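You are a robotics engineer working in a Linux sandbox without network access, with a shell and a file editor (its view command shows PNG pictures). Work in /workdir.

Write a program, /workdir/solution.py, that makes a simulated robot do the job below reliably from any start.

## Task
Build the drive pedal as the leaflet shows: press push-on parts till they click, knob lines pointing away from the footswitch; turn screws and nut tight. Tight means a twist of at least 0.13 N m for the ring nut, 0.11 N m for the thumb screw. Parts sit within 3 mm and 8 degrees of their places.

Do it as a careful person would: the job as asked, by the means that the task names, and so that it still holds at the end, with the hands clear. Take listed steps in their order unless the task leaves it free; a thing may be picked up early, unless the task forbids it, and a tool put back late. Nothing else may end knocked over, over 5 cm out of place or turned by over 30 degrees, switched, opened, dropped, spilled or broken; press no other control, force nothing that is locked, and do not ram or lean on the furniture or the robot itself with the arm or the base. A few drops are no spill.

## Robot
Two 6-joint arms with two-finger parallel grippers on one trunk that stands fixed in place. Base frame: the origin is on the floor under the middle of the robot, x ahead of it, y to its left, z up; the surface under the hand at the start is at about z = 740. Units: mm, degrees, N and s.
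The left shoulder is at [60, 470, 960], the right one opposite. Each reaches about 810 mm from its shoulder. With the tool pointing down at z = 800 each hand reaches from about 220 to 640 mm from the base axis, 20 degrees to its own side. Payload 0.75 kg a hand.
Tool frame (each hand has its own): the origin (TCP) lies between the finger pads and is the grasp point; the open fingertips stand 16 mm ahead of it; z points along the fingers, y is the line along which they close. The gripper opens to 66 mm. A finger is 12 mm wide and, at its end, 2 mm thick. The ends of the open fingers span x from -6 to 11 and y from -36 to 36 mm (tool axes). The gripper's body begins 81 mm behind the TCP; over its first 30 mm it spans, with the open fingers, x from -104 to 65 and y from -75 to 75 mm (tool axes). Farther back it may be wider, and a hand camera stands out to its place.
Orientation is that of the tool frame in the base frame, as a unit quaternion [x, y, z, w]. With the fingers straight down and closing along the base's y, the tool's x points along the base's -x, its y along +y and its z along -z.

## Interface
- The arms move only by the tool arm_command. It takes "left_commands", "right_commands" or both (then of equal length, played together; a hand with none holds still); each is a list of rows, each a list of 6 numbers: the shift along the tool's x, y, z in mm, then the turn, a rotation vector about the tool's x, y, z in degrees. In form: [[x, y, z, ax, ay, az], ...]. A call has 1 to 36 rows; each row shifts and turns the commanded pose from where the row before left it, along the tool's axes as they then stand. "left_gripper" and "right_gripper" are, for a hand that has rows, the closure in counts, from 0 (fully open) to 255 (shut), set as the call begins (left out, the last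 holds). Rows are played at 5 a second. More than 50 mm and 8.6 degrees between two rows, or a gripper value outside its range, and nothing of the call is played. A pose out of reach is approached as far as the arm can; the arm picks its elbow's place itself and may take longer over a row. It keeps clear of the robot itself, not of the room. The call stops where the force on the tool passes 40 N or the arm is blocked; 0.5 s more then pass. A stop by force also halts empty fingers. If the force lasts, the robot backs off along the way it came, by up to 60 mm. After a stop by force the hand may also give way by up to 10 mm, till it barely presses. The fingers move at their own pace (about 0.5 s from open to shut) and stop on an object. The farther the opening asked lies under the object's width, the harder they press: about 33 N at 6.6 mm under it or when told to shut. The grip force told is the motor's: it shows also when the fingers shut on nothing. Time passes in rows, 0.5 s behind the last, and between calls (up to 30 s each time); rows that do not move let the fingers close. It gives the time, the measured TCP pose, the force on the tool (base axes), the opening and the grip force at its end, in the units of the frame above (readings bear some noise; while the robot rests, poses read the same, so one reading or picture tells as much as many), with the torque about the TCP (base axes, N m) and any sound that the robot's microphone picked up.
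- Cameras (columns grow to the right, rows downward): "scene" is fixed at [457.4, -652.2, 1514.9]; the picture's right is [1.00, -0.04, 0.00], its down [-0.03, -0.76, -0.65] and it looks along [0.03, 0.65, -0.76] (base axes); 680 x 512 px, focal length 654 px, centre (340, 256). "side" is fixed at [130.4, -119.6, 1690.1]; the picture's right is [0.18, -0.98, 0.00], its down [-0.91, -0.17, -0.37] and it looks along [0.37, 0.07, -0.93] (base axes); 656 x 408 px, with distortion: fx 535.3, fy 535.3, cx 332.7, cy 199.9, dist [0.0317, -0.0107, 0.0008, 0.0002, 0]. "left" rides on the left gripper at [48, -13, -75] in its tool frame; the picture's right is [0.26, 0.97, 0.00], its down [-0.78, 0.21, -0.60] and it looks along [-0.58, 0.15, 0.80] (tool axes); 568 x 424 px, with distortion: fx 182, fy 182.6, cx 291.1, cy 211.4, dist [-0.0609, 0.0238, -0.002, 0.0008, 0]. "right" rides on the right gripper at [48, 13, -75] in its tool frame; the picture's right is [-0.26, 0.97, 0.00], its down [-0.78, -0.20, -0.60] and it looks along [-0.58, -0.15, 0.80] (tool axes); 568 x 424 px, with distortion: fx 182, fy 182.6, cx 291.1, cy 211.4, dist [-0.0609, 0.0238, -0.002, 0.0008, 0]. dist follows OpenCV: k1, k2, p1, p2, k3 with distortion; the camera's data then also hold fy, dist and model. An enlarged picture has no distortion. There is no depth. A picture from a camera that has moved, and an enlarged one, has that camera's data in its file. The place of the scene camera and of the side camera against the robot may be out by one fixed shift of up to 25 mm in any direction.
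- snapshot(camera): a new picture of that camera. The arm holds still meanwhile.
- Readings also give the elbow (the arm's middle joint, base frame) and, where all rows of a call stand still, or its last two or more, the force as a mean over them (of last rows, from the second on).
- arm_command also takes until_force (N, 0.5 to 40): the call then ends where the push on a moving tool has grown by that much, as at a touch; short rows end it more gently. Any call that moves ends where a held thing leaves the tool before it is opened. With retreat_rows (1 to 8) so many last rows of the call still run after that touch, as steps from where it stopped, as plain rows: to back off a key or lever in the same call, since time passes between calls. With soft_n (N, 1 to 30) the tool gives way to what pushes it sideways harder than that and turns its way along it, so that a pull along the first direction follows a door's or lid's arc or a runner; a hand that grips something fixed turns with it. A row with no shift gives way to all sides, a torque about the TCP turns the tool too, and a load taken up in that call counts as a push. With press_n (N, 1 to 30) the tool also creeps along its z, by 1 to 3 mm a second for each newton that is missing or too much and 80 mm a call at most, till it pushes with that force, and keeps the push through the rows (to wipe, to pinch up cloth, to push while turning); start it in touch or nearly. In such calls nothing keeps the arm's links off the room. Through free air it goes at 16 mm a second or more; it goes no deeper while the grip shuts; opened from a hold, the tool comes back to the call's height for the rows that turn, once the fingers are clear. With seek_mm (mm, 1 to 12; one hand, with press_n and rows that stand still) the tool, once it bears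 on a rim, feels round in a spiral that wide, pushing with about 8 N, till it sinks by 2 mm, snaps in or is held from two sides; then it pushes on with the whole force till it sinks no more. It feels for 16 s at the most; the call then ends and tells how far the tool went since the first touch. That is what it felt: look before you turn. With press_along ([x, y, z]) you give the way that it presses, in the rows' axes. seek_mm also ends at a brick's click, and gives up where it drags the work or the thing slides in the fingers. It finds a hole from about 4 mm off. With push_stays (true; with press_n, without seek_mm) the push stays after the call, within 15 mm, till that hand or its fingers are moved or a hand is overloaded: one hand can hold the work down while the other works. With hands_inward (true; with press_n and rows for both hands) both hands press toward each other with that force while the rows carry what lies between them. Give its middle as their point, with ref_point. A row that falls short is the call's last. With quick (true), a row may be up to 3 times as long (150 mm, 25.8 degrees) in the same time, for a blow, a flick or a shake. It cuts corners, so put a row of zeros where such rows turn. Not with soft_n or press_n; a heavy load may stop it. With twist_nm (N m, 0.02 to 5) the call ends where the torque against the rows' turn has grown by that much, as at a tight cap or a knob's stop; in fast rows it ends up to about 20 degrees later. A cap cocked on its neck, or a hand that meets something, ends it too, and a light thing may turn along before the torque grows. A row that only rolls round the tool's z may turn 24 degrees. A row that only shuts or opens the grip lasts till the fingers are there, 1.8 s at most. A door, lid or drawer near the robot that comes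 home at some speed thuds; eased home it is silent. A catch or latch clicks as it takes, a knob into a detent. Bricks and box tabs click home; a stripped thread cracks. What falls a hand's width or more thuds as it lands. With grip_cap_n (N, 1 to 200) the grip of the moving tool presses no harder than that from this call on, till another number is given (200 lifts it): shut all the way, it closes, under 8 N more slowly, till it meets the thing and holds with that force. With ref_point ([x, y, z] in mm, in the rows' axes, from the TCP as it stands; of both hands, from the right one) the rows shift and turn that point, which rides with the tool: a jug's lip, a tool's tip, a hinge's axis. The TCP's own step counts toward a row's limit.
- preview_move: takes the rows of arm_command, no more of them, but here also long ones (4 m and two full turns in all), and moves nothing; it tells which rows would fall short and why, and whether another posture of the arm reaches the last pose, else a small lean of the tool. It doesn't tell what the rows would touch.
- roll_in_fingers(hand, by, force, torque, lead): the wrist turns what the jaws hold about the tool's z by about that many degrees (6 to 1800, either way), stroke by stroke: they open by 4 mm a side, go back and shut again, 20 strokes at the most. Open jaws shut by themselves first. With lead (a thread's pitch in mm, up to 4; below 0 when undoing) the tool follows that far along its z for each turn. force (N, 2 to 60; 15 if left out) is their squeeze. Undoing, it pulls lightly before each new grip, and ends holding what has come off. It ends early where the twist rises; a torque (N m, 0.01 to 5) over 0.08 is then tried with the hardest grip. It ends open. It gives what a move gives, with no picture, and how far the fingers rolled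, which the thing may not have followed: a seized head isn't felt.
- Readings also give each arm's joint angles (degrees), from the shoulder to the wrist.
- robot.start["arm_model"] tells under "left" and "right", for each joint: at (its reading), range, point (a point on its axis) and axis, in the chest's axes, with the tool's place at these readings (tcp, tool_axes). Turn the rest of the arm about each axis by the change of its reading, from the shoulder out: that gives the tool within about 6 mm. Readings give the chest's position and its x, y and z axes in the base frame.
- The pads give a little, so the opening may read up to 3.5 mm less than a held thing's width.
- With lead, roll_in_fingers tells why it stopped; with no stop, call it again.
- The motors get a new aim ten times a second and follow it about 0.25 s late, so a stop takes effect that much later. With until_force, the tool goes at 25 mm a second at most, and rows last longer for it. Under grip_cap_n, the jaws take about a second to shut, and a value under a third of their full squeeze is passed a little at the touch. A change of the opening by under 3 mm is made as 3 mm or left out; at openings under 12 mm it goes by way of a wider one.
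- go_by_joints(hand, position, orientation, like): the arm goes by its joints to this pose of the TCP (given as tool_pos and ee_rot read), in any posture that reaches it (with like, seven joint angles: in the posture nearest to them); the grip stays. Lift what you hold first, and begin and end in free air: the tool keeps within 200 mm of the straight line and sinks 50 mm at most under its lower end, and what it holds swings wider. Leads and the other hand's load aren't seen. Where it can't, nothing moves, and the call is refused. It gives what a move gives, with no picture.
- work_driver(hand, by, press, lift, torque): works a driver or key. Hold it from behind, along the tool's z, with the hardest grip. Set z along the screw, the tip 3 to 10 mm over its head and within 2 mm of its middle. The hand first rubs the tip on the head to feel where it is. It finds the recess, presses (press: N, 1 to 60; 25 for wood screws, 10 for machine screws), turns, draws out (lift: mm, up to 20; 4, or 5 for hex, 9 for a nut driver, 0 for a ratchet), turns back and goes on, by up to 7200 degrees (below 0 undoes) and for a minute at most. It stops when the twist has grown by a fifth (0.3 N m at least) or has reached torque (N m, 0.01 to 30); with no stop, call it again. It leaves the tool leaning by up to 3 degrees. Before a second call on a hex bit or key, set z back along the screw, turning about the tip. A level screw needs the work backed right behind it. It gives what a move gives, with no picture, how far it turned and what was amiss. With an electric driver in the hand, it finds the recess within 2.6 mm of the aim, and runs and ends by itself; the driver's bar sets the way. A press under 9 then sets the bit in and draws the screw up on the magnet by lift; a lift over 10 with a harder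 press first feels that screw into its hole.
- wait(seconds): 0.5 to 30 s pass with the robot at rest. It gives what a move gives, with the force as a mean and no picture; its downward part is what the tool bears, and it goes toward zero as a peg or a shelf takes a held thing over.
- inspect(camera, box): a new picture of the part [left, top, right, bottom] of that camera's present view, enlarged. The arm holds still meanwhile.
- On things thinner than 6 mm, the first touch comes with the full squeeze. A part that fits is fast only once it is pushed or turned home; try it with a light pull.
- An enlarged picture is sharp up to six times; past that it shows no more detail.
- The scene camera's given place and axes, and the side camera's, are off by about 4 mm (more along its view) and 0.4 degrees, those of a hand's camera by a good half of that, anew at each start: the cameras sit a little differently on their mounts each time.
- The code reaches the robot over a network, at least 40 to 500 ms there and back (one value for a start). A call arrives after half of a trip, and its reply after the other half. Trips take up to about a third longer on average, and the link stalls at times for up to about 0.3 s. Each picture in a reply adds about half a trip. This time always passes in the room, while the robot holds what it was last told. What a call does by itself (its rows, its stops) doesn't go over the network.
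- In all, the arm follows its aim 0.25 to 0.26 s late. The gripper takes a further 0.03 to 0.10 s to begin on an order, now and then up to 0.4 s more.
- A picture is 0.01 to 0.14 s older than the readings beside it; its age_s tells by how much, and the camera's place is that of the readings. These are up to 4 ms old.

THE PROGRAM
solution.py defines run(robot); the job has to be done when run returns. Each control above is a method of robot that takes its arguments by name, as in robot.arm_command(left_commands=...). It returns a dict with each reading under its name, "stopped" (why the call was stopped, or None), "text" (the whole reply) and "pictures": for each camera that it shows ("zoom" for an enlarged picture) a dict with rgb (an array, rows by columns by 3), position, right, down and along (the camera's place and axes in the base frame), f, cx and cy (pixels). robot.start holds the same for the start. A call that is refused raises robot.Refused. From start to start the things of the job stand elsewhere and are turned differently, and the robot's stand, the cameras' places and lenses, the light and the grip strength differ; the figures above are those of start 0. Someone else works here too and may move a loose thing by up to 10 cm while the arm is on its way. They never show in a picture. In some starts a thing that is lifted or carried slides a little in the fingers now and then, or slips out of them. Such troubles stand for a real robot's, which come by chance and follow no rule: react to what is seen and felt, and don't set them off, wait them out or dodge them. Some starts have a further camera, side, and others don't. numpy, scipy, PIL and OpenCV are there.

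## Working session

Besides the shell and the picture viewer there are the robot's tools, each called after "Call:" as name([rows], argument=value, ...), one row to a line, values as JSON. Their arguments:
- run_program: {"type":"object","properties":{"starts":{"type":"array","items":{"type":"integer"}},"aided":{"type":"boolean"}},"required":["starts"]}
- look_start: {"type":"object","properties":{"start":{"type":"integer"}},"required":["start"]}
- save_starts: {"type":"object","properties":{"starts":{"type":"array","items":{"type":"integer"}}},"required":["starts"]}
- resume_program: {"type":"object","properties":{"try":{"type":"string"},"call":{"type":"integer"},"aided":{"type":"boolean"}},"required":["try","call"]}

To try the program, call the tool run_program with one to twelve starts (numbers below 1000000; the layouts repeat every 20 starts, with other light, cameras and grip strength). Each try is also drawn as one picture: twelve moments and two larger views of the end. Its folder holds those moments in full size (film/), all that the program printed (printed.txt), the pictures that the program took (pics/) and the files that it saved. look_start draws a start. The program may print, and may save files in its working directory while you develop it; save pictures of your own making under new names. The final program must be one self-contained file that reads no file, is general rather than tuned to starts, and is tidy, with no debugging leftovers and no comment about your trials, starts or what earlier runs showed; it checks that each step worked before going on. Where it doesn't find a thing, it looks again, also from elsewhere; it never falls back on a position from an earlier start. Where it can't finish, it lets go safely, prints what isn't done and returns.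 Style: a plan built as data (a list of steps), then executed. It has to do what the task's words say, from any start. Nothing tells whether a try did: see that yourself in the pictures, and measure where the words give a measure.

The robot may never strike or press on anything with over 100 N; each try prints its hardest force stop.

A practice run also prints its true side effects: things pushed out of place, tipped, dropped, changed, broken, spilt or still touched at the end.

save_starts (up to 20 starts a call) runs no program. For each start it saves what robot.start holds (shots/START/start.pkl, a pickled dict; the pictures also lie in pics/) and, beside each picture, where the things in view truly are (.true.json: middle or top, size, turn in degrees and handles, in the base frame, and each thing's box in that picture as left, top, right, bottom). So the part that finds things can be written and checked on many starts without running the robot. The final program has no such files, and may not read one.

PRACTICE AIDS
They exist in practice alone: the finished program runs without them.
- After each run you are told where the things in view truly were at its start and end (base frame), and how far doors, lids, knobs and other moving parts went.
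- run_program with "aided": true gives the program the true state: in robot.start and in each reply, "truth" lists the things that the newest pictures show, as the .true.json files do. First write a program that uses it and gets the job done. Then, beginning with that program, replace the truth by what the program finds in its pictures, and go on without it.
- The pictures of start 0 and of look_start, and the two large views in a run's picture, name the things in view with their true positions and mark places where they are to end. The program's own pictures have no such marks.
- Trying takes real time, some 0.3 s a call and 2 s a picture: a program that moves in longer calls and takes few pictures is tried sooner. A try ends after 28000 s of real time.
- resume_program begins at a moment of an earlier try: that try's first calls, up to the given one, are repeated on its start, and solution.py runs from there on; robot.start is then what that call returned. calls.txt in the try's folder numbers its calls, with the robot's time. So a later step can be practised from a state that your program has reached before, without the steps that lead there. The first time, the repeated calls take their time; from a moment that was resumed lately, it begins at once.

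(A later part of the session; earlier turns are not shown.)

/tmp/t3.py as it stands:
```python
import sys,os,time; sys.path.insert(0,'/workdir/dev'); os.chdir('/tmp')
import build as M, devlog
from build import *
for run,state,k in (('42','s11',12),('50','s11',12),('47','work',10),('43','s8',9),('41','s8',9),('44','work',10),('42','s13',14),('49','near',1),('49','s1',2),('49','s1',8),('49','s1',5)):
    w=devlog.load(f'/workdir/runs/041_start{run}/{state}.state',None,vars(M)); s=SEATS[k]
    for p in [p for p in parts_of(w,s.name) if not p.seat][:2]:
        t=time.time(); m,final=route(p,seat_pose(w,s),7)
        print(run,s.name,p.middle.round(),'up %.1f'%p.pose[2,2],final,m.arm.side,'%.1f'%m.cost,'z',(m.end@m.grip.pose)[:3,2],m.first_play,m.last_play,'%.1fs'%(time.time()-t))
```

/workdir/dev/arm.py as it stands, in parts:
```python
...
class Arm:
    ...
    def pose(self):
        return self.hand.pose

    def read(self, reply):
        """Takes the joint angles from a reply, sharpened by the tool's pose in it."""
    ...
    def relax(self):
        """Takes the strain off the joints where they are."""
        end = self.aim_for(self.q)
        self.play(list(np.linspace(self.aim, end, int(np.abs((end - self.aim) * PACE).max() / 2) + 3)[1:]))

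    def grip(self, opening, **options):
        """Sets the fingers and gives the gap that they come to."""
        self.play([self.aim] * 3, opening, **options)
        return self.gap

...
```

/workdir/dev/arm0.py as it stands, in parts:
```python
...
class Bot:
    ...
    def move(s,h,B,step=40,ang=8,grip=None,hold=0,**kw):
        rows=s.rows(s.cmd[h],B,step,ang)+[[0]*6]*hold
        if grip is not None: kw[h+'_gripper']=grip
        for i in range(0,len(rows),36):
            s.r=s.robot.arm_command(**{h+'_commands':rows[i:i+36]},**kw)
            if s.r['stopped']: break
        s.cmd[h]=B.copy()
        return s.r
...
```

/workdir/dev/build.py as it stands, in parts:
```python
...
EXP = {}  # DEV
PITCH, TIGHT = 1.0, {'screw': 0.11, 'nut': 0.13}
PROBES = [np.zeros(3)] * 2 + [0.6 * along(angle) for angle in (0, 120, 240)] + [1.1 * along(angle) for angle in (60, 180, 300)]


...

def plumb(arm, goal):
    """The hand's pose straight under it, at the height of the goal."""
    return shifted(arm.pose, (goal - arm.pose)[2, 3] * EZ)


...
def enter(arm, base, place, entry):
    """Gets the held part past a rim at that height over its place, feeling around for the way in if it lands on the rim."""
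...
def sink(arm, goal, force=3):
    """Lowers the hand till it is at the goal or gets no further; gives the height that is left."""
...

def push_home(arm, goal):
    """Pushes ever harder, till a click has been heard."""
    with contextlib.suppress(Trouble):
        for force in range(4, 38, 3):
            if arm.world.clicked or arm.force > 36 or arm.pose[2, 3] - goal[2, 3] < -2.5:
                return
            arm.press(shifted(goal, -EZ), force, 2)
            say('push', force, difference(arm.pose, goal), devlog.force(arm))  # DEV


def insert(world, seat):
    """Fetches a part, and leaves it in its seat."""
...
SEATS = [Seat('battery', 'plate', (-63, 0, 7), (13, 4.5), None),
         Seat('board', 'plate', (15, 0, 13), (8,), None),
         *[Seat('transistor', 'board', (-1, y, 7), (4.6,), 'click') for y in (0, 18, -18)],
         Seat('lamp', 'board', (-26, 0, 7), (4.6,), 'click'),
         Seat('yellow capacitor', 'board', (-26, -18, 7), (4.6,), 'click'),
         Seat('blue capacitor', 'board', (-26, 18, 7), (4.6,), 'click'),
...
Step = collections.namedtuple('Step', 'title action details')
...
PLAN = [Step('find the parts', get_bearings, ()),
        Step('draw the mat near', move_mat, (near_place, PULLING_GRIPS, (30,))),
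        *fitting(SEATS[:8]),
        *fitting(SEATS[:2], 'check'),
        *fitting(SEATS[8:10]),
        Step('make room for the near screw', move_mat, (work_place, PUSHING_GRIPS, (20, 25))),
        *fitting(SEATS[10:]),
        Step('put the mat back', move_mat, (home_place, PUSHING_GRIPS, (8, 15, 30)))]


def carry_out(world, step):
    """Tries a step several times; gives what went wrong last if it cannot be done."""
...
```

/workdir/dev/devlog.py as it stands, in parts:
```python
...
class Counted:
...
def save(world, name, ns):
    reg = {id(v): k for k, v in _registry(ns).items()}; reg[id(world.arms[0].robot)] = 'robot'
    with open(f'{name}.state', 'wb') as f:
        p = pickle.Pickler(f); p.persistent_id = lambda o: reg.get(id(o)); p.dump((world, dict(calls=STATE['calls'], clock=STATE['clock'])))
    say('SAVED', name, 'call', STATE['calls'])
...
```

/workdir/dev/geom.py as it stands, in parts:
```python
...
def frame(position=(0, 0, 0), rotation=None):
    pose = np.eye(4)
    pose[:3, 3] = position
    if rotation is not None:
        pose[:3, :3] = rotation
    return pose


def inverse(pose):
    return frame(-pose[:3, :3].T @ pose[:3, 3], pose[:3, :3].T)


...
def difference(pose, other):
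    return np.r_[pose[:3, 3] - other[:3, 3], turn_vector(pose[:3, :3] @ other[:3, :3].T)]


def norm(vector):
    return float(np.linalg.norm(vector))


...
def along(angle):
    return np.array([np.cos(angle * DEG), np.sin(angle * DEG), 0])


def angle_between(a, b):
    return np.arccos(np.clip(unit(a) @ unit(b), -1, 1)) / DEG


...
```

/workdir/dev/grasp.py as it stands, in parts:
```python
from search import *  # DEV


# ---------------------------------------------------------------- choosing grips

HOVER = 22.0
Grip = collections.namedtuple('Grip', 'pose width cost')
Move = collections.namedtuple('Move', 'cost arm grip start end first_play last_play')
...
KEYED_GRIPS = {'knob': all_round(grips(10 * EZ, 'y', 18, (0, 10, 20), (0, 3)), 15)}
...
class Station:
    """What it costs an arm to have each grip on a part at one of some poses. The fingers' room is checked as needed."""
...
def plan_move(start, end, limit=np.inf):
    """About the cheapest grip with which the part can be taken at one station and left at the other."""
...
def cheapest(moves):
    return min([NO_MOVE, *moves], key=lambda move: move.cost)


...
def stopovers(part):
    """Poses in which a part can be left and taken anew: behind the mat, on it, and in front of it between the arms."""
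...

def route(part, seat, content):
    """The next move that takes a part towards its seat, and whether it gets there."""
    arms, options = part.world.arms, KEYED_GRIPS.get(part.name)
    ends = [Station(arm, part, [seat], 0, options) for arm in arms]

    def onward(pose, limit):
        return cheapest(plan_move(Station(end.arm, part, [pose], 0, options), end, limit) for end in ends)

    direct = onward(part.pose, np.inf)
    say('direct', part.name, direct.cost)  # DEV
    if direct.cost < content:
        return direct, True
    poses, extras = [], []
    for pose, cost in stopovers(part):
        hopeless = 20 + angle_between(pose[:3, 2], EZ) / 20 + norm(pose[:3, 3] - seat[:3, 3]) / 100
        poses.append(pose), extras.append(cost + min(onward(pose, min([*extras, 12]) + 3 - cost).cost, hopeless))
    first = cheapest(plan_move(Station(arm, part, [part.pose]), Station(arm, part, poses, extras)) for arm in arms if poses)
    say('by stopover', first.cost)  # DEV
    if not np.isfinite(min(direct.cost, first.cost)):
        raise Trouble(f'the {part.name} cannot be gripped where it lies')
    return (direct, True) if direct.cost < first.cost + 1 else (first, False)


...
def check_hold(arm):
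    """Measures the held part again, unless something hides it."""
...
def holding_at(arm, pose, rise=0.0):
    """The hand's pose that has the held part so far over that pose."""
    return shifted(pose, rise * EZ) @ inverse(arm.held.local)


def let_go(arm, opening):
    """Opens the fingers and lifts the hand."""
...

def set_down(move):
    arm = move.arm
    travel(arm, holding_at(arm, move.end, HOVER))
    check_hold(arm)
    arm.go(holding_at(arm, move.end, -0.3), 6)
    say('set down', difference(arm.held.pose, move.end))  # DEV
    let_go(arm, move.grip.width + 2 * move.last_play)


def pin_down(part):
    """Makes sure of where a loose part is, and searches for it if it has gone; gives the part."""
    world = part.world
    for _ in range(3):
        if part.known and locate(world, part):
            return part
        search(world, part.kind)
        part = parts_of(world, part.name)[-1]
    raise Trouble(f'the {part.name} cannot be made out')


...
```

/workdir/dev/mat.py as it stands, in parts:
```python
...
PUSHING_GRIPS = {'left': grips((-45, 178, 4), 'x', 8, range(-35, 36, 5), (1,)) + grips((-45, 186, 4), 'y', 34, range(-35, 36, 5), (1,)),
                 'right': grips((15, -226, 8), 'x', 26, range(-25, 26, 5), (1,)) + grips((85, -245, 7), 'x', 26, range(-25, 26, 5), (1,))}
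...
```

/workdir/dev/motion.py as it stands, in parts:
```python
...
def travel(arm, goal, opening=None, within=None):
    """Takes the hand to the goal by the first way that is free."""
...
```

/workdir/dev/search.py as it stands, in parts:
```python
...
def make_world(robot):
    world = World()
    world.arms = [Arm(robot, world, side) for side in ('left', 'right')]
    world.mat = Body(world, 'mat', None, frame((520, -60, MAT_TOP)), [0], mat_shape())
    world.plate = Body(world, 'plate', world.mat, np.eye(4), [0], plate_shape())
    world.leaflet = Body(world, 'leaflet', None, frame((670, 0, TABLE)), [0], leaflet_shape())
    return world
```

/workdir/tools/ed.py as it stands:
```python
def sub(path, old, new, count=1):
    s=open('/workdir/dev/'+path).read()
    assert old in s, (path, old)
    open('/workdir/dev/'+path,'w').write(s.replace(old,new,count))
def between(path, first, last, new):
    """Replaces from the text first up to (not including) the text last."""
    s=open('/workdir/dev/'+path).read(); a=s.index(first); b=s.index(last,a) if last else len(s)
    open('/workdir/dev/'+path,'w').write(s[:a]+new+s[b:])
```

```bash
cd /workdir; cat tools/ed.py; cat > /tmp/e1.py <<'EOF'
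import re
from ed import *
b=open('/workdir/dev/build.py').read()
i,j=b.index('def plumb(arm, goal):'),b.index('def push_home(arm, goal):')
moved=b[i:j]
b=b[:i]+b[j:]
probes="PROBES = [np.zeros(3)] * 2 + [0.6 * along(angle) for angle in (0, 120, 240)] + [1.1 * along(angle) for angle in (60, 180, 300)]\n"
b=b.replace(probes,'')
open('/workdir/dev/build.py','w').write(b)
g=open('/workdir/dev/grasp.py').read()
i,j=g.index('def set_down(move):'),g.index('def pin_down(part):')
new=moved+'''def set_down(move):
    """Leaves the held part at the end of its move: on a flat place, or standing in a hole of its rack."""
    arm, part, mat = move.arm, move.arm.held, move.arm.world.mat
    place = inverse(mat.pose) @ move.end
    travel(arm, holding_at(arm, move.end, HOVER))
    check_hold(arm)
    if part.kind.wires and place[2, 2] > 0.9:
        place[:3, 3] = min(part.kind.seats, key=lambda hole: norm(hole - place[:3, 3]))
        enter(arm, mat, place, -part.shape.low[2])
        sink(arm, plumb(arm, holding_at(arm, mat.pose @ place)))
        arm.relax()
    else:
        arm.go(holding_at(arm, move.end, -0.3), 6)
    say('set down', difference(arm.held.pose, move.end))  # DEV
    let_go(arm, move.grip.width + 2 * move.last_play)


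'''
g=g[:i]+new+g[j:]
g=g.replace("HOVER = 22.0\n","HOVER = 22.0\n"+probes)
g=g.replace("from search import *  # DEV\n","from search import *  # DEV\nimport devlog  # DEV\n")
g=g.replace('''def route(part, seat, content):''','''def free_holes(part):
    """Poses in which a lying part with a shank or with legs can be stood in its rack, with their costs."""
    poses = [part.world.mat.pose @ frame(hole) for hole in part.kind.seats if part.kind.wires and part.pose[2, 2] < 0.9]
    others = [other for other in part.world.parts if other.known and other is not part]
    return [(pose, 1.0) for pose in poses if all(norm(other.middle - pose[:3, 3]) > 20 for other in others)][:2]


def route(part, seat, content):''')
g=g.replace("for pose, cost in stopovers(part):\n        hopeless","for pose, cost in free_holes(part) + stopovers(part):\n        hopeless")
open('/workdir/dev/grasp.py','w').write(g)
EOF
PYTHONPATH=tools python3 /tmp/e1.py; python3 /tmp/t3.py; tail -30 /tmp/log.txt
```

```text
def sub(path, old, new, count=1):
    s=open('/workdir/dev/'+path).read()
    assert old in s, (path, old)
    open('/workdir/dev/'+path,'w').write(s.replace(old,new,count))
def between(path, first, last, new):
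    """Replaces from the text first up to (not including) the text last."""
    s=open('/workdir/dev/'+path).read(); a=s.index(first); b=s.index(last,a) if last else len(s)
    open('/workdir/dev/'+path,'w').write(s[:a]+new+s[b:])
42 nut [ 461. -329.  759.] up 1.0 True right 1.3 z [ 0. -0. -1.] 3.5 3.5 4.0s
50 nut [ 462. -330.  759.] up 1.0 True right 1.5 z [ 0.  0. -1.] 3.5 3.5 3.7s
47 screw [ 350. -368.  757.] up -0.0 False right 5.3 z [ 0.44 -0.75 -0.5 ] 3.5 3.5 6.9s
47 screw [ 495. -315.  757.] up 0.0 False right 6.1 z [ 0.54  0.54 -0.64] 3.5 3.5 5.2s
43 screw [ 444. -409.  758.] up -0.0 False right 5.5 z [-0.75  0.17 -0.64] 3.5 3.5 4.8s
43 screw [ 375. -355.  758.] up 0.0 False right 8.7 z [-0.41  0.65 -0.64] 1.7 3.5 6.4s
41 screw [ 491. -361.  757.] up 0.0 False right 6.9 z [-0.02  0.87 -0.5 ] 3.5 3.5 3.8s
41 screw [ 397. -418.  763.] up 1.0 True right 0.7 z [-0.17 -0.   -0.98] 3.5 3.5 0.5s
44 screw [ 459. -420.  766.] up 1.0 True right 0.7 z [ 0.17 -0.   -0.98] 3.5 3.5 0.4s
44 screw [ 498. -282.  757.] up -0.0 False right 9.9 z [ 0.43 -0.75 -0.5 ] 3.5 3.5 5.6s
42 knob [ 430. -430.  757.] up 1.0 True right 0.0 z [-0. -0. -1.] 3.5 3.5 0.0s
42 knob [ 418. -283.  757.] up 1.0 True right 0.0 z [-0. -0. -1.] 3.5 3.5 0.0s
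49 board [405.  46. 781.] up 1.0 True right 3.8 z [ 0.02 -0.5  -0.87] 3.5 3.5 0.0s
49 transistor [ 437. -377.  758.] up -0.1 False right 26.6 z [-0. -0. -1.] 3.5 3.5 8.1s
49 transistor [ 420. -256.  753.] up 0.0 True right 4.4 z [-0.26  0.83 -0.5 ] 3.5 3.5 0.2s
49 shell [373. -64. 766.] up 1.0 True right 0.0 z [ 0. -0. -1.] 3.5 3.5 0.0s
49 lamp [ 445. -423.  756.] up -0.0 True right 3.7 z [-0.46  0.73 -0.5 ] 3.5 3.5 0.5s
[c258 t646 r0 u40] direct board 3.79
[c319 t760 r2 u42] direct transistor inf
[c319 t760 r4 u44] by stopover 4.21
[c319 t760 r4 u44] direct transistor 4.44
[c319 t760 r0 u44] direct shell 0.00
[c319 t760 r0 u44] direct lamp 3.73
[c358 t852 r4 u5] direct nut 1.29
[c432 t1072 r4 u9] direct nut 1.54
[c365 t1023 r4 u13] direct screw inf
[c365 t1023 r7 u15] by stopover 5.26
[c365 t1023 r10 u18] direct screw inf
[c365 t1023 r12 u21] by stopover 6.07
[c373 t952 r3 u23] direct screw inf
[c373 t952 r5 u25] by stopover 5.46
[c373 t952 r8 u28] direct screw inf
[c373 t952 r11 u32] by stopover 8.71
[c336 t848 r1 u32] direct screw 12.12
[c336 t848 r4 u36] by stopover 6.90
[c336 t848 r4 u36] direct screw 0.73
[c292 t798 r0 u37] direct screw 0.72
[c292 t798 r1 u37] direct screw inf
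[c292 t798 r6 u42] by stopover 9.92
[c678 t1877 r0 u42] direct knob 0.00
[c678 t1877 r0 u42] direct knob 0.00
[c258 t646 r0 u42] direct board 3.79
[c319 t760 r3 u45] direct transistor inf
[c319 t760 r8 u50] by stopover 26.57
[c319 t760 r8 u50] direct transistor 4.44
[c319 t760 r0 u50] direct shell 0.00
[c319 t760 r0 u51] direct lamp 3.73
```

```bash
cd /workdir; cat > /tmp/e2.py <<'EOF'
from ed import *
between('grasp.py','def free_holes(part):',"    first = cheapest(plan_move(Station(arm, part, [part.pose]), Station(arm, part, poses, extras))",'''def free_holes(part):
    """Poses in which a lying part with a shank or with legs can be stood in its rack."""
    poses = [part.world.mat.pose @ frame(hole) for hole in part.kind.seats if part.kind.wires and part.pose[2, 2] < 0.9]
    others = [other for other in part.world.parts if other.known and other is not part]
    return [pose for pose in poses if all(norm(other.middle - pose[:3, 3]) > 20 for other in others)][:2]


def route(part, seat, content):
    """The next move that takes a part towards its seat, and whether it gets there."""
    arms, options, holes = part.world.arms, KEYED_GRIPS.get(part.name), free_holes(part)

    def onward(pose, ends, limit=np.inf):
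        return cheapest(plan_move(Station(end.arm, part, [pose], 0, options), end, limit) for end in ends)

    direct = onward(part.pose, [Station(arm, part, [seat], 0, options) for arm in arms])
    say('direct', part.name, direct.cost)  # DEV
    if direct.cost < content:
        return direct, True
    poses, extras = [], []
    goals = [Station(arm, part, [seat, *holes], [0] + [5] * len(holes), options) for arm in arms]
    for pose, cost in stopovers(part) + [(hole, 1) for hole in holes]:
        hopeless = 20 + angle_between(pose[:3, 2], EZ) / 20 + norm(pose[:3, 3] - seat[:3, 3]) / 100
        poses.append(pose), extras.append(cost + min(onward(pose, goals, min([*extras, 12]) + 3 - cost).cost, hopeless))
''')
EOF
PYTHONPATH=tools python3 /tmp/e2.py; python3 /tmp/t3.py; sed -n 75,236p dev/find.py
```

```text
42 nut [ 461. -329.  759.] up 1.0 True right 1.3 z [ 0. -0. -1.] 3.5 3.5 3.7s
50 nut [ 462. -330.  759.] up 1.0 True right 1.5 z [ 0.  0. -1.] 3.5 3.5 3.4s
47 screw [ 350. -368.  757.] up -0.0 False right 5.3 z [ 0.44 -0.75 -0.5 ] 3.5 3.5 17.3s
47 screw [ 495. -315.  757.] up 0.0 False right 6.1 z [ 0.54  0.54 -0.64] 3.5 3.5 16.4s
43 screw [ 444. -409.  758.] up -0.0 False right 5.5 z [-0.75  0.17 -0.64] 3.5 3.5 11.3s
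43 screw [ 375. -355.  758.] up 0.0 False right 8.7 z [-0.41  0.65 -0.64] 1.7 3.5 14.4s
41 screw [ 491. -361.  757.] up 0.0 False right 6.9 z [-0.02  0.87 -0.5 ] 3.5 3.5 10.6s
41 screw [ 397. -418.  763.] up 1.0 True right 0.7 z [-0.17 -0.   -0.98] 3.5 3.5 0.4s
44 screw [ 459. -420.  766.] up 1.0 True right 0.7 z [ 0.17 -0.   -0.98] 3.5 3.5 0.4s
44 screw [ 498. -282.  757.] up -0.0 False right 9.0 z [-0.09  0.15 -0.98] 3.5 3.5 12.0s
42 knob [ 430. -430.  757.] up 1.0 True right 0.0 z [-0. -0. -1.] 3.5 3.5 0.0s
42 knob [ 418. -283.  757.] up 1.0 True right 0.0 z [-0. -0. -1.] 3.5 3.5 0.0s
49 board [405.  46. 781.] up 1.0 True right 3.8 z [ 0.02 -0.5  -0.87] 3.5 3.5 0.0s
49 transistor [ 437. -377.  758.] up -0.1 False right 4.2 z [-0. -0. -1.] 3.5 3.5 8.0s
49 transistor [ 420. -256.  753.] up 0.0 True right 4.4 z [-0.26  0.83 -0.5 ] 3.5 3.5 0.2s
49 shell [373. -64. 766.] up 1.0 True right 0.0 z [ 0. -0. -1.] 3.5 3.5 0.0s
49 lamp [ 445. -423.  756.] up -0.0 True right 3.7 z [-0.46  0.73 -0.5 ] 3.5 3.5 0.5s
    middles = point + np.outer((-(kind.rests[:, 2] @ kind.skin.T).min(1) - 5) / min(ray[2], -0.3), ray)
    sketches = np.array([shape.sketch(k) for k in (-ray @ kind.rests @ VIEWPOINTS.T).argmax(1)])
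    turned = kind.rests.transpose(0, 2, 1)
    pixels, normals = view.normals((sketches[:, 0] - shape.middle) @ turned + middles[:, None], sketches[:, 1] @ turned)
    stride = max(0.4 * math.sqrt(shape.reach), 1.5 / scale)
    steps = np.arange(-int(radius / stride), int(radius / stride) + 1) * stride * scale
    shifts = grid(steps, steps).astype(np.float32)
    shifts = shifts[np.linalg.norm(shifts, axis=1) <= radius * scale]
    scores = np.array([view.edge_scores(own.astype(np.float32) + shifts[:, None], across, 0.55 * stride * scale).mean(1)
                       for own, across in zip(pixels, normals)])
    found = []
    for k in np.argsort(-scores.max(1)):
        middle = view.on_level(view.project(middles[k]) + shifts[scores[k].argmax()], middles[k, 2])
        pose = frame(middle - kind.rests[k] @ shape.middle, kind.rests[k])
        if all(np.abs(apply(pose, kind.ends) - apply(other, kind.ends)).max() > 0.3 * shape.reach for other in found):
            found.append(pose)
        if len(found) == count or scores[k].max() < 0.42:
            break
    return found


def level_at(world, x, y):
    """The height of what is known to lie under that place, the small parts left out."""
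    return max(TABLE, *[body.pose[2, 3] + body.shape.top_at(*apply(inverse(body.pose), (x, y, body.pose[2, 3]))[:2])
                        for body in world.solids() if body.shape.reach > 40 and body.pose[2, 2] > 0.9])


def ground_at(world, view, pixel, height):
    """Where something so high above its support is, if it is seen at that pixel."""
    for z in np.arange(TABLE + 66, TABLE - 3, -3):
        level = level_at(world, *view.on_level(pixel, z + height)[:2])
        if level > z - 1.5:
            return view.on_level(pixel, (level if level < z + 4 else z) + height)


class Scene:
    """A view, set against what is known: which of its edges are explained, and what the others may be."""

    def __init__(self, world, view):
        self.world, self.view, self.veils = world, view, world.veils(view)
        self.known = np.zeros((view.height, view.width), np.uint8)
        for body in world.solids(world.room):
            self.explain(body)

    def explain(self, body):
        view = self.view
        points = view.outline(body.shape, body.pose, self.world.veils(view, body), 4000)[0]
        pixels = view.project(points).astype(np.int32)
        for (u, v), point in zip(pixels, points):
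            cv2.circle(self.known, (int(u), int(v)), int((0.6 + 0.35 * body.shape.spacing) * view.scale(point)), 1, -1)
        if len(pixels) > 2 and body.shape.reach < 40:
            cv2.fillConvexPoly(self.known, cv2.convexHull(pixels), 1)

    def spots(self, scale):
        """The places where the picture has corners that nothing known explains."""
        thin, angle = self.view.ridges()
        strange = (thin & (self.known == 0)).astype(np.float32)
        size, c, s = [cv2.GaussianBlur(strange * part, (0, 0), 5 * scale)
                      for part in (1, np.cos(2 * DEG * angle, dtype=np.float32), np.sin(2 * DEG * angle, dtype=np.float32))]
        corners = (size - np.hypot(c, s)) * scale * 2 * np.pi * 25
        rows, columns = np.nonzero((corners > 6) & (corners == cv2.dilate(corners, np.ones((int(12 * scale) | 1,) * 2))))
        spots = [ground_at(self.world, self.view, (columns[k], rows[k]), 5) for k in np.argsort(-corners[rows, columns])]
        return [spot for spot in spots if 230 < spot[0] < 800 and -520 < spot[1] < 340 and self.view.open_to(spot[None], self.veils)[0]]

    def merit(self, kind, pose):
        """How much of the unexplained picture a part at this pose accounts for, in all directions."""
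        view, shape = self.view, kind.shape
        whole = len(shape.outline(apply(inverse(pose), view.eye))[0])
        points, tangents = view.outline(shape, pose, self.veils, whole)
        if len(points) < 0.6 * whole or not has_colour(view, kind, points):
            return 0.0
        pixels, normals = view.normals(points, tangents)
        own = self.known.ravel()[view.lookup(pixels)] == 0
        if own.sum() < 0.45 * whole:
            return 0.0
        pixels, normals = pixels[own], normals[own]
        matched = match(np.zeros(len(pixels)), *view.edges_near(pixels, normals, 4), 1.0)[2]
        ways = (normals @ np.array([along(angle)[:2] for angle in range(0, 180, 15)]).T) ** 6
        weakest = (matched @ ways / (ways.sum(0) + 1)).min()
        return (0.5 * matched.mean() + 0.5 * weakest - 0.25) * (own.sum() * shape.spacing / 80) ** 0.4

    def hypotheses(self, kind, point, radius):
        """Likely poses of a kind near the point, each with its weight: in the seats on the mat, and loose."""
        view, shape = self.view, kind.shape
        middle, scale = view.project(point), view.scale(point)
        least = 0.4 * kind.share * min(1.0, (shape.high - shape.low).min() / 2 / (radius + 4)) ** 2
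        if colour_share(view, kind, middle + DISC * (radius + 4) * scale) < least:
            return
        for seat in kind.seats:
            pose = self.world.mat.pose @ frame(seat)
            if norm(view.project(apply(pose, shape.middle)) - middle) < (radius + 6) * scale:
                yield pose, 1.3
        for pose in guesses(view, kind, point, radius):
            height = -(pose[2, :3] @ kind.skin.T).min()
            place = ground_at(self.world, view, view.project(apply(pose, shape.middle)), height)
            weight = (0.6 if place[2] - height > MAT_TOP + 3 else 1.0) * (0.6 if kind.seats is PEGS else 1.0)
            pose = shifted(pose, place - apply(pose, shape.middle))
            yield pose, weight
            if kind.name == 'shell':
                yield flipped(shape, pose), weight

    def recognise(self, kinds, point, radius):
        """The part near the point that best explains the picture: its merit, kind and pose. None if there is none."""
        best = None
        for kind in kinds:
            shape, size = kind.shape, math.sqrt(kind.shape.reach)
            cover = np.diag(np.square([0.35 * size, 0.35 * size, 2, 22 / size, 22 / size, 22 / size]))
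            for pose, weight in self.hypotheses(kind, point, radius + 0.6 * shape.reach * (shape.reach > 20)):
                pivot = apply(pose, shape.middle)
                pose = nudged(pose, fit_outlines(self.view, [(shape, pose, pivot, self.veils)], cover)[0], pivot)
                merit = self.merit(kind, pose)
                if merit > 0 and kind.marked:
                    marks = [foot_marks(self.view, self.veils, kind, end) for end in (pose, flipped(shape, pose))]
                    pose = flipped(shape, pose) if marks[1] > marks[0] and weight <= 1 else pose
                    merit += 0.15 * max(marks) * kind.wires
                merit *= weight * kind.weight
                if merit > (best[0] if best else 0.08):
                    best = merit, kind, pose
        return best


def flipped(shape, pose):
    """The pose of a part with its body end for end."""
    if len(shape.blocks):
        return pose @ frame((*(shape.blocks[0, :2] + shape.blocks[0, 3:5]), 0), rz(180))
    return pose @ frame((0, 0, shape.rods[shape.rods[:, 2] > 3, 4].max() if shape.low[2] < 0 else shape.rods[0, 4]), rx(180))


def foot_marks(view, veils, kind, pose):
    """From -1 to 1, how clearly the picture shows the foot's wires, hole or copper band where this pose has them."""
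    shape, facing = kind.shape, angle_between(pose[:3, 2], pose[:3, 3] - view.eye)
    if not kind.round:
        points = apply(pose, grid(range(-9, 10, 3), (-19, -16, -13), [17.1]))
        points = points[view.open_to(points, veils)]
        return 1 - 2 * colour_share(view, kind, view.project(points)) if len(points) > 5 else 0.0
    if kind.wires:
        points = apply(pose, np.outer(np.linspace(-1.2, -4.4, 13), EZ))
        points = points[view.open_to(points, [*veils, (Shape().core(0, 0, shape.high[0], 0, 11), inverse(pose), 0.3)])]
        if len(points) < 5:
            return 0.0
        aside = np.outer(np.linspace(-3.2, 3.2, 33), unit(np.cross(pose[:3, 2], pose[:3, 3] - view.eye)))
        profile = view.sample(view.project(points[:, None] + aside), 0.7).mean(0)
        strength = math.sqrt(((2 * profile[3:-3] - profile[6:] - profile[:-6]) ** 2).mean()) / 5
    else:
        spokes = np.array([along(angle) for angle in range(0, 360, 12)])
        if facing > 68 or view.open_to(apply(pose, kind.hole * spokes - 0.5 * EZ), veils).mean() < 0.6:
            return 0.0
        light = view.sample(view.project(apply(pose, spokes[:, None] * (kind.hole + np.linspace(-1.4, 1.4, 9))[:, None])), 1.0)
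        strength = np.percentile((light[:, 2:] - light[:, :-2]).mean(2).max(1), 30) / 3
    return float(np.clip(math.log(max(strength, 0.01)), -1, 1))


def knob_line(view, pose):
    """The angle of the dark line on a knob's top, about its axis; None where it does not show."""
    angles = np.arange(360)
    spokes = np.array([along(angle) for angle in angles])[:, None] * np.linspace(2.5, 7, 10)[:, None]
    light = view.sample(view.project(apply(pose, spokes + 17 * EZ)), 1.0).mean(2)
    dark = (np.median(light) - light.mean(1)).clip(0)
    near = np.abs(wrap(angles - dark.argmax())) < 35
    if dark.max() < 0.25 * np.median(light) or dark[~near].max() > 0.6 * dark.max():
        return None
    return dark.argmax() + np.average(wrap(angles - dark.argmax())[near], weights=(dark[near] - 0.3 * dark.max()).clip(0))
```

```bash
cd /workdir; cat >> dev/build.py <<'EOF'


def run(robot):
    world = make_world(robot)
    for done, step in enumerate(PLAN):
        trouble = carry_out(world, step)
        if trouble:
            print(f'Giving up: {trouble}. Not done: ' + '; '.join(step.title for step in PLAN[done:]))
            if 0 < done < len(PLAN) - 1:
                carry_out(world, CLEAR_HANDS) or carry_out(world, PLAN[-1])
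            break
    else:
        print('The pedal is built.')
    carry_out(world, CLEAR_HANDS)
EOF
PYTHONPATH=tools python3 - <<'EOF'
from ed import *
sub('build.py',"""        Step('put the mat back', move_mat, (home_place, PUSHING_GRIPS, (8, 15, 30)))]
""","""        Step('put the mat back', move_mat, (home_place, PUSHING_GRIPS, (8, 15, 30)))]
CLEAR_HANDS = Step('take the hands away', recover, ())
""")
EOF
cat > solution.py <<'EOF'
import sys, os; sys.path.insert(0,'/workdir/dev')
import build as M, devlog
from build import *
def tr(part):
    ts=[t for t in devlog.STATE.get('truth',[]) if part.name.split()[-1] in t.get('name','') and norm(np.array(t.get('centre',(0,0,0)))-part.middle)<15]
    return [{k:v for k,v in t.items() if k not in('box','size','name')} for t in ts]
def run(robot):
    devlog.STATE.update(limit=3500, patience=14)
    st=int(os.getcwd().split('start')[-1])
    keep=[{1,8,9,10,11,12},{1,8,13,14,15,16},{0,1,2,3,4,5,6,7,8}][st%3]
    skip=[s for k,s in enumerate(SEATS) if k not in keep]
    EXP.update(truth=tr, attempts=4, skip=skip)
    w=make_world(devlog.Counted(robot))
    for n,step in enumerate(PLAN):
        if step.details and step.details[0] in skip or st%3==2 and n>12: continue
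        say('STEP',n,step.title)
        t=carry_out(w,step)
        if t: say('GAVE UP',n,t); carry_out(w,CLEAR_HANDS)
        for p in w.parts:
            if step.details and p.seat is not None and p.seat==step.details[0]: say('truth',tr(p), 'est', p.middle)
        devlog.save(w,f'p{n}',vars(M))
EOF
python3 -c "
import sys; sys.path.insert(0,'dev')
from build import *
for n,s in enumerate(PLAN): print(n,s.title)
"; cat tools/l.sh
```

```text
0 find the parts
1 draw the mat near
2 fit the battery at (-63, 0) on the plate
3 fit the board at (15, 0) on the plate
4 fit the transistor at (-1, 0) on the board
5 fit the transistor at (-1, 18) on the board
6 fit the transistor at (-1, -18) on the board
7 fit the lamp at (-26, 0) on the board
8 fit the yellow capacitor at (-26, -18) on the board
9 fit the blue capacitor at (-26, 18) on the board
10 check the battery at (-63, 0) on the plate
11 check the board at (15, 0) on the plate
12 fit the shell at (0, 0) on the plate
13 fit the screw at (90, 0) on the plate
14 make room for the near screw
15 fit the screw at (-90, 0) on the plate
16 fit the washer at (-49, 0) on the board
17 fit the nut at (-49, 0) on the board
18 fit the cap at (-49, 0) on the board
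19 fit the knob at (26, 0) on the board
20 fit the knob at (47, -14.5) on the board
21 fit the knob at (47, 14.5) on the board
22 put the mat back
#!/bin/bash
# l.sh run from to [width] [exclude regex]
grep -v -E "${5:-\] v[0-9]|in hand}" /workdir/runs/$1/log.txt | awk -F'[c ]' -v a=$2 -v b=$3 '$2>=a && $2<=b' | sed -E 's/ t[0-9]+ r[0-9]+ u[0-9]+//; s/ +/ /g' | cut -c1-${4:-125}
```

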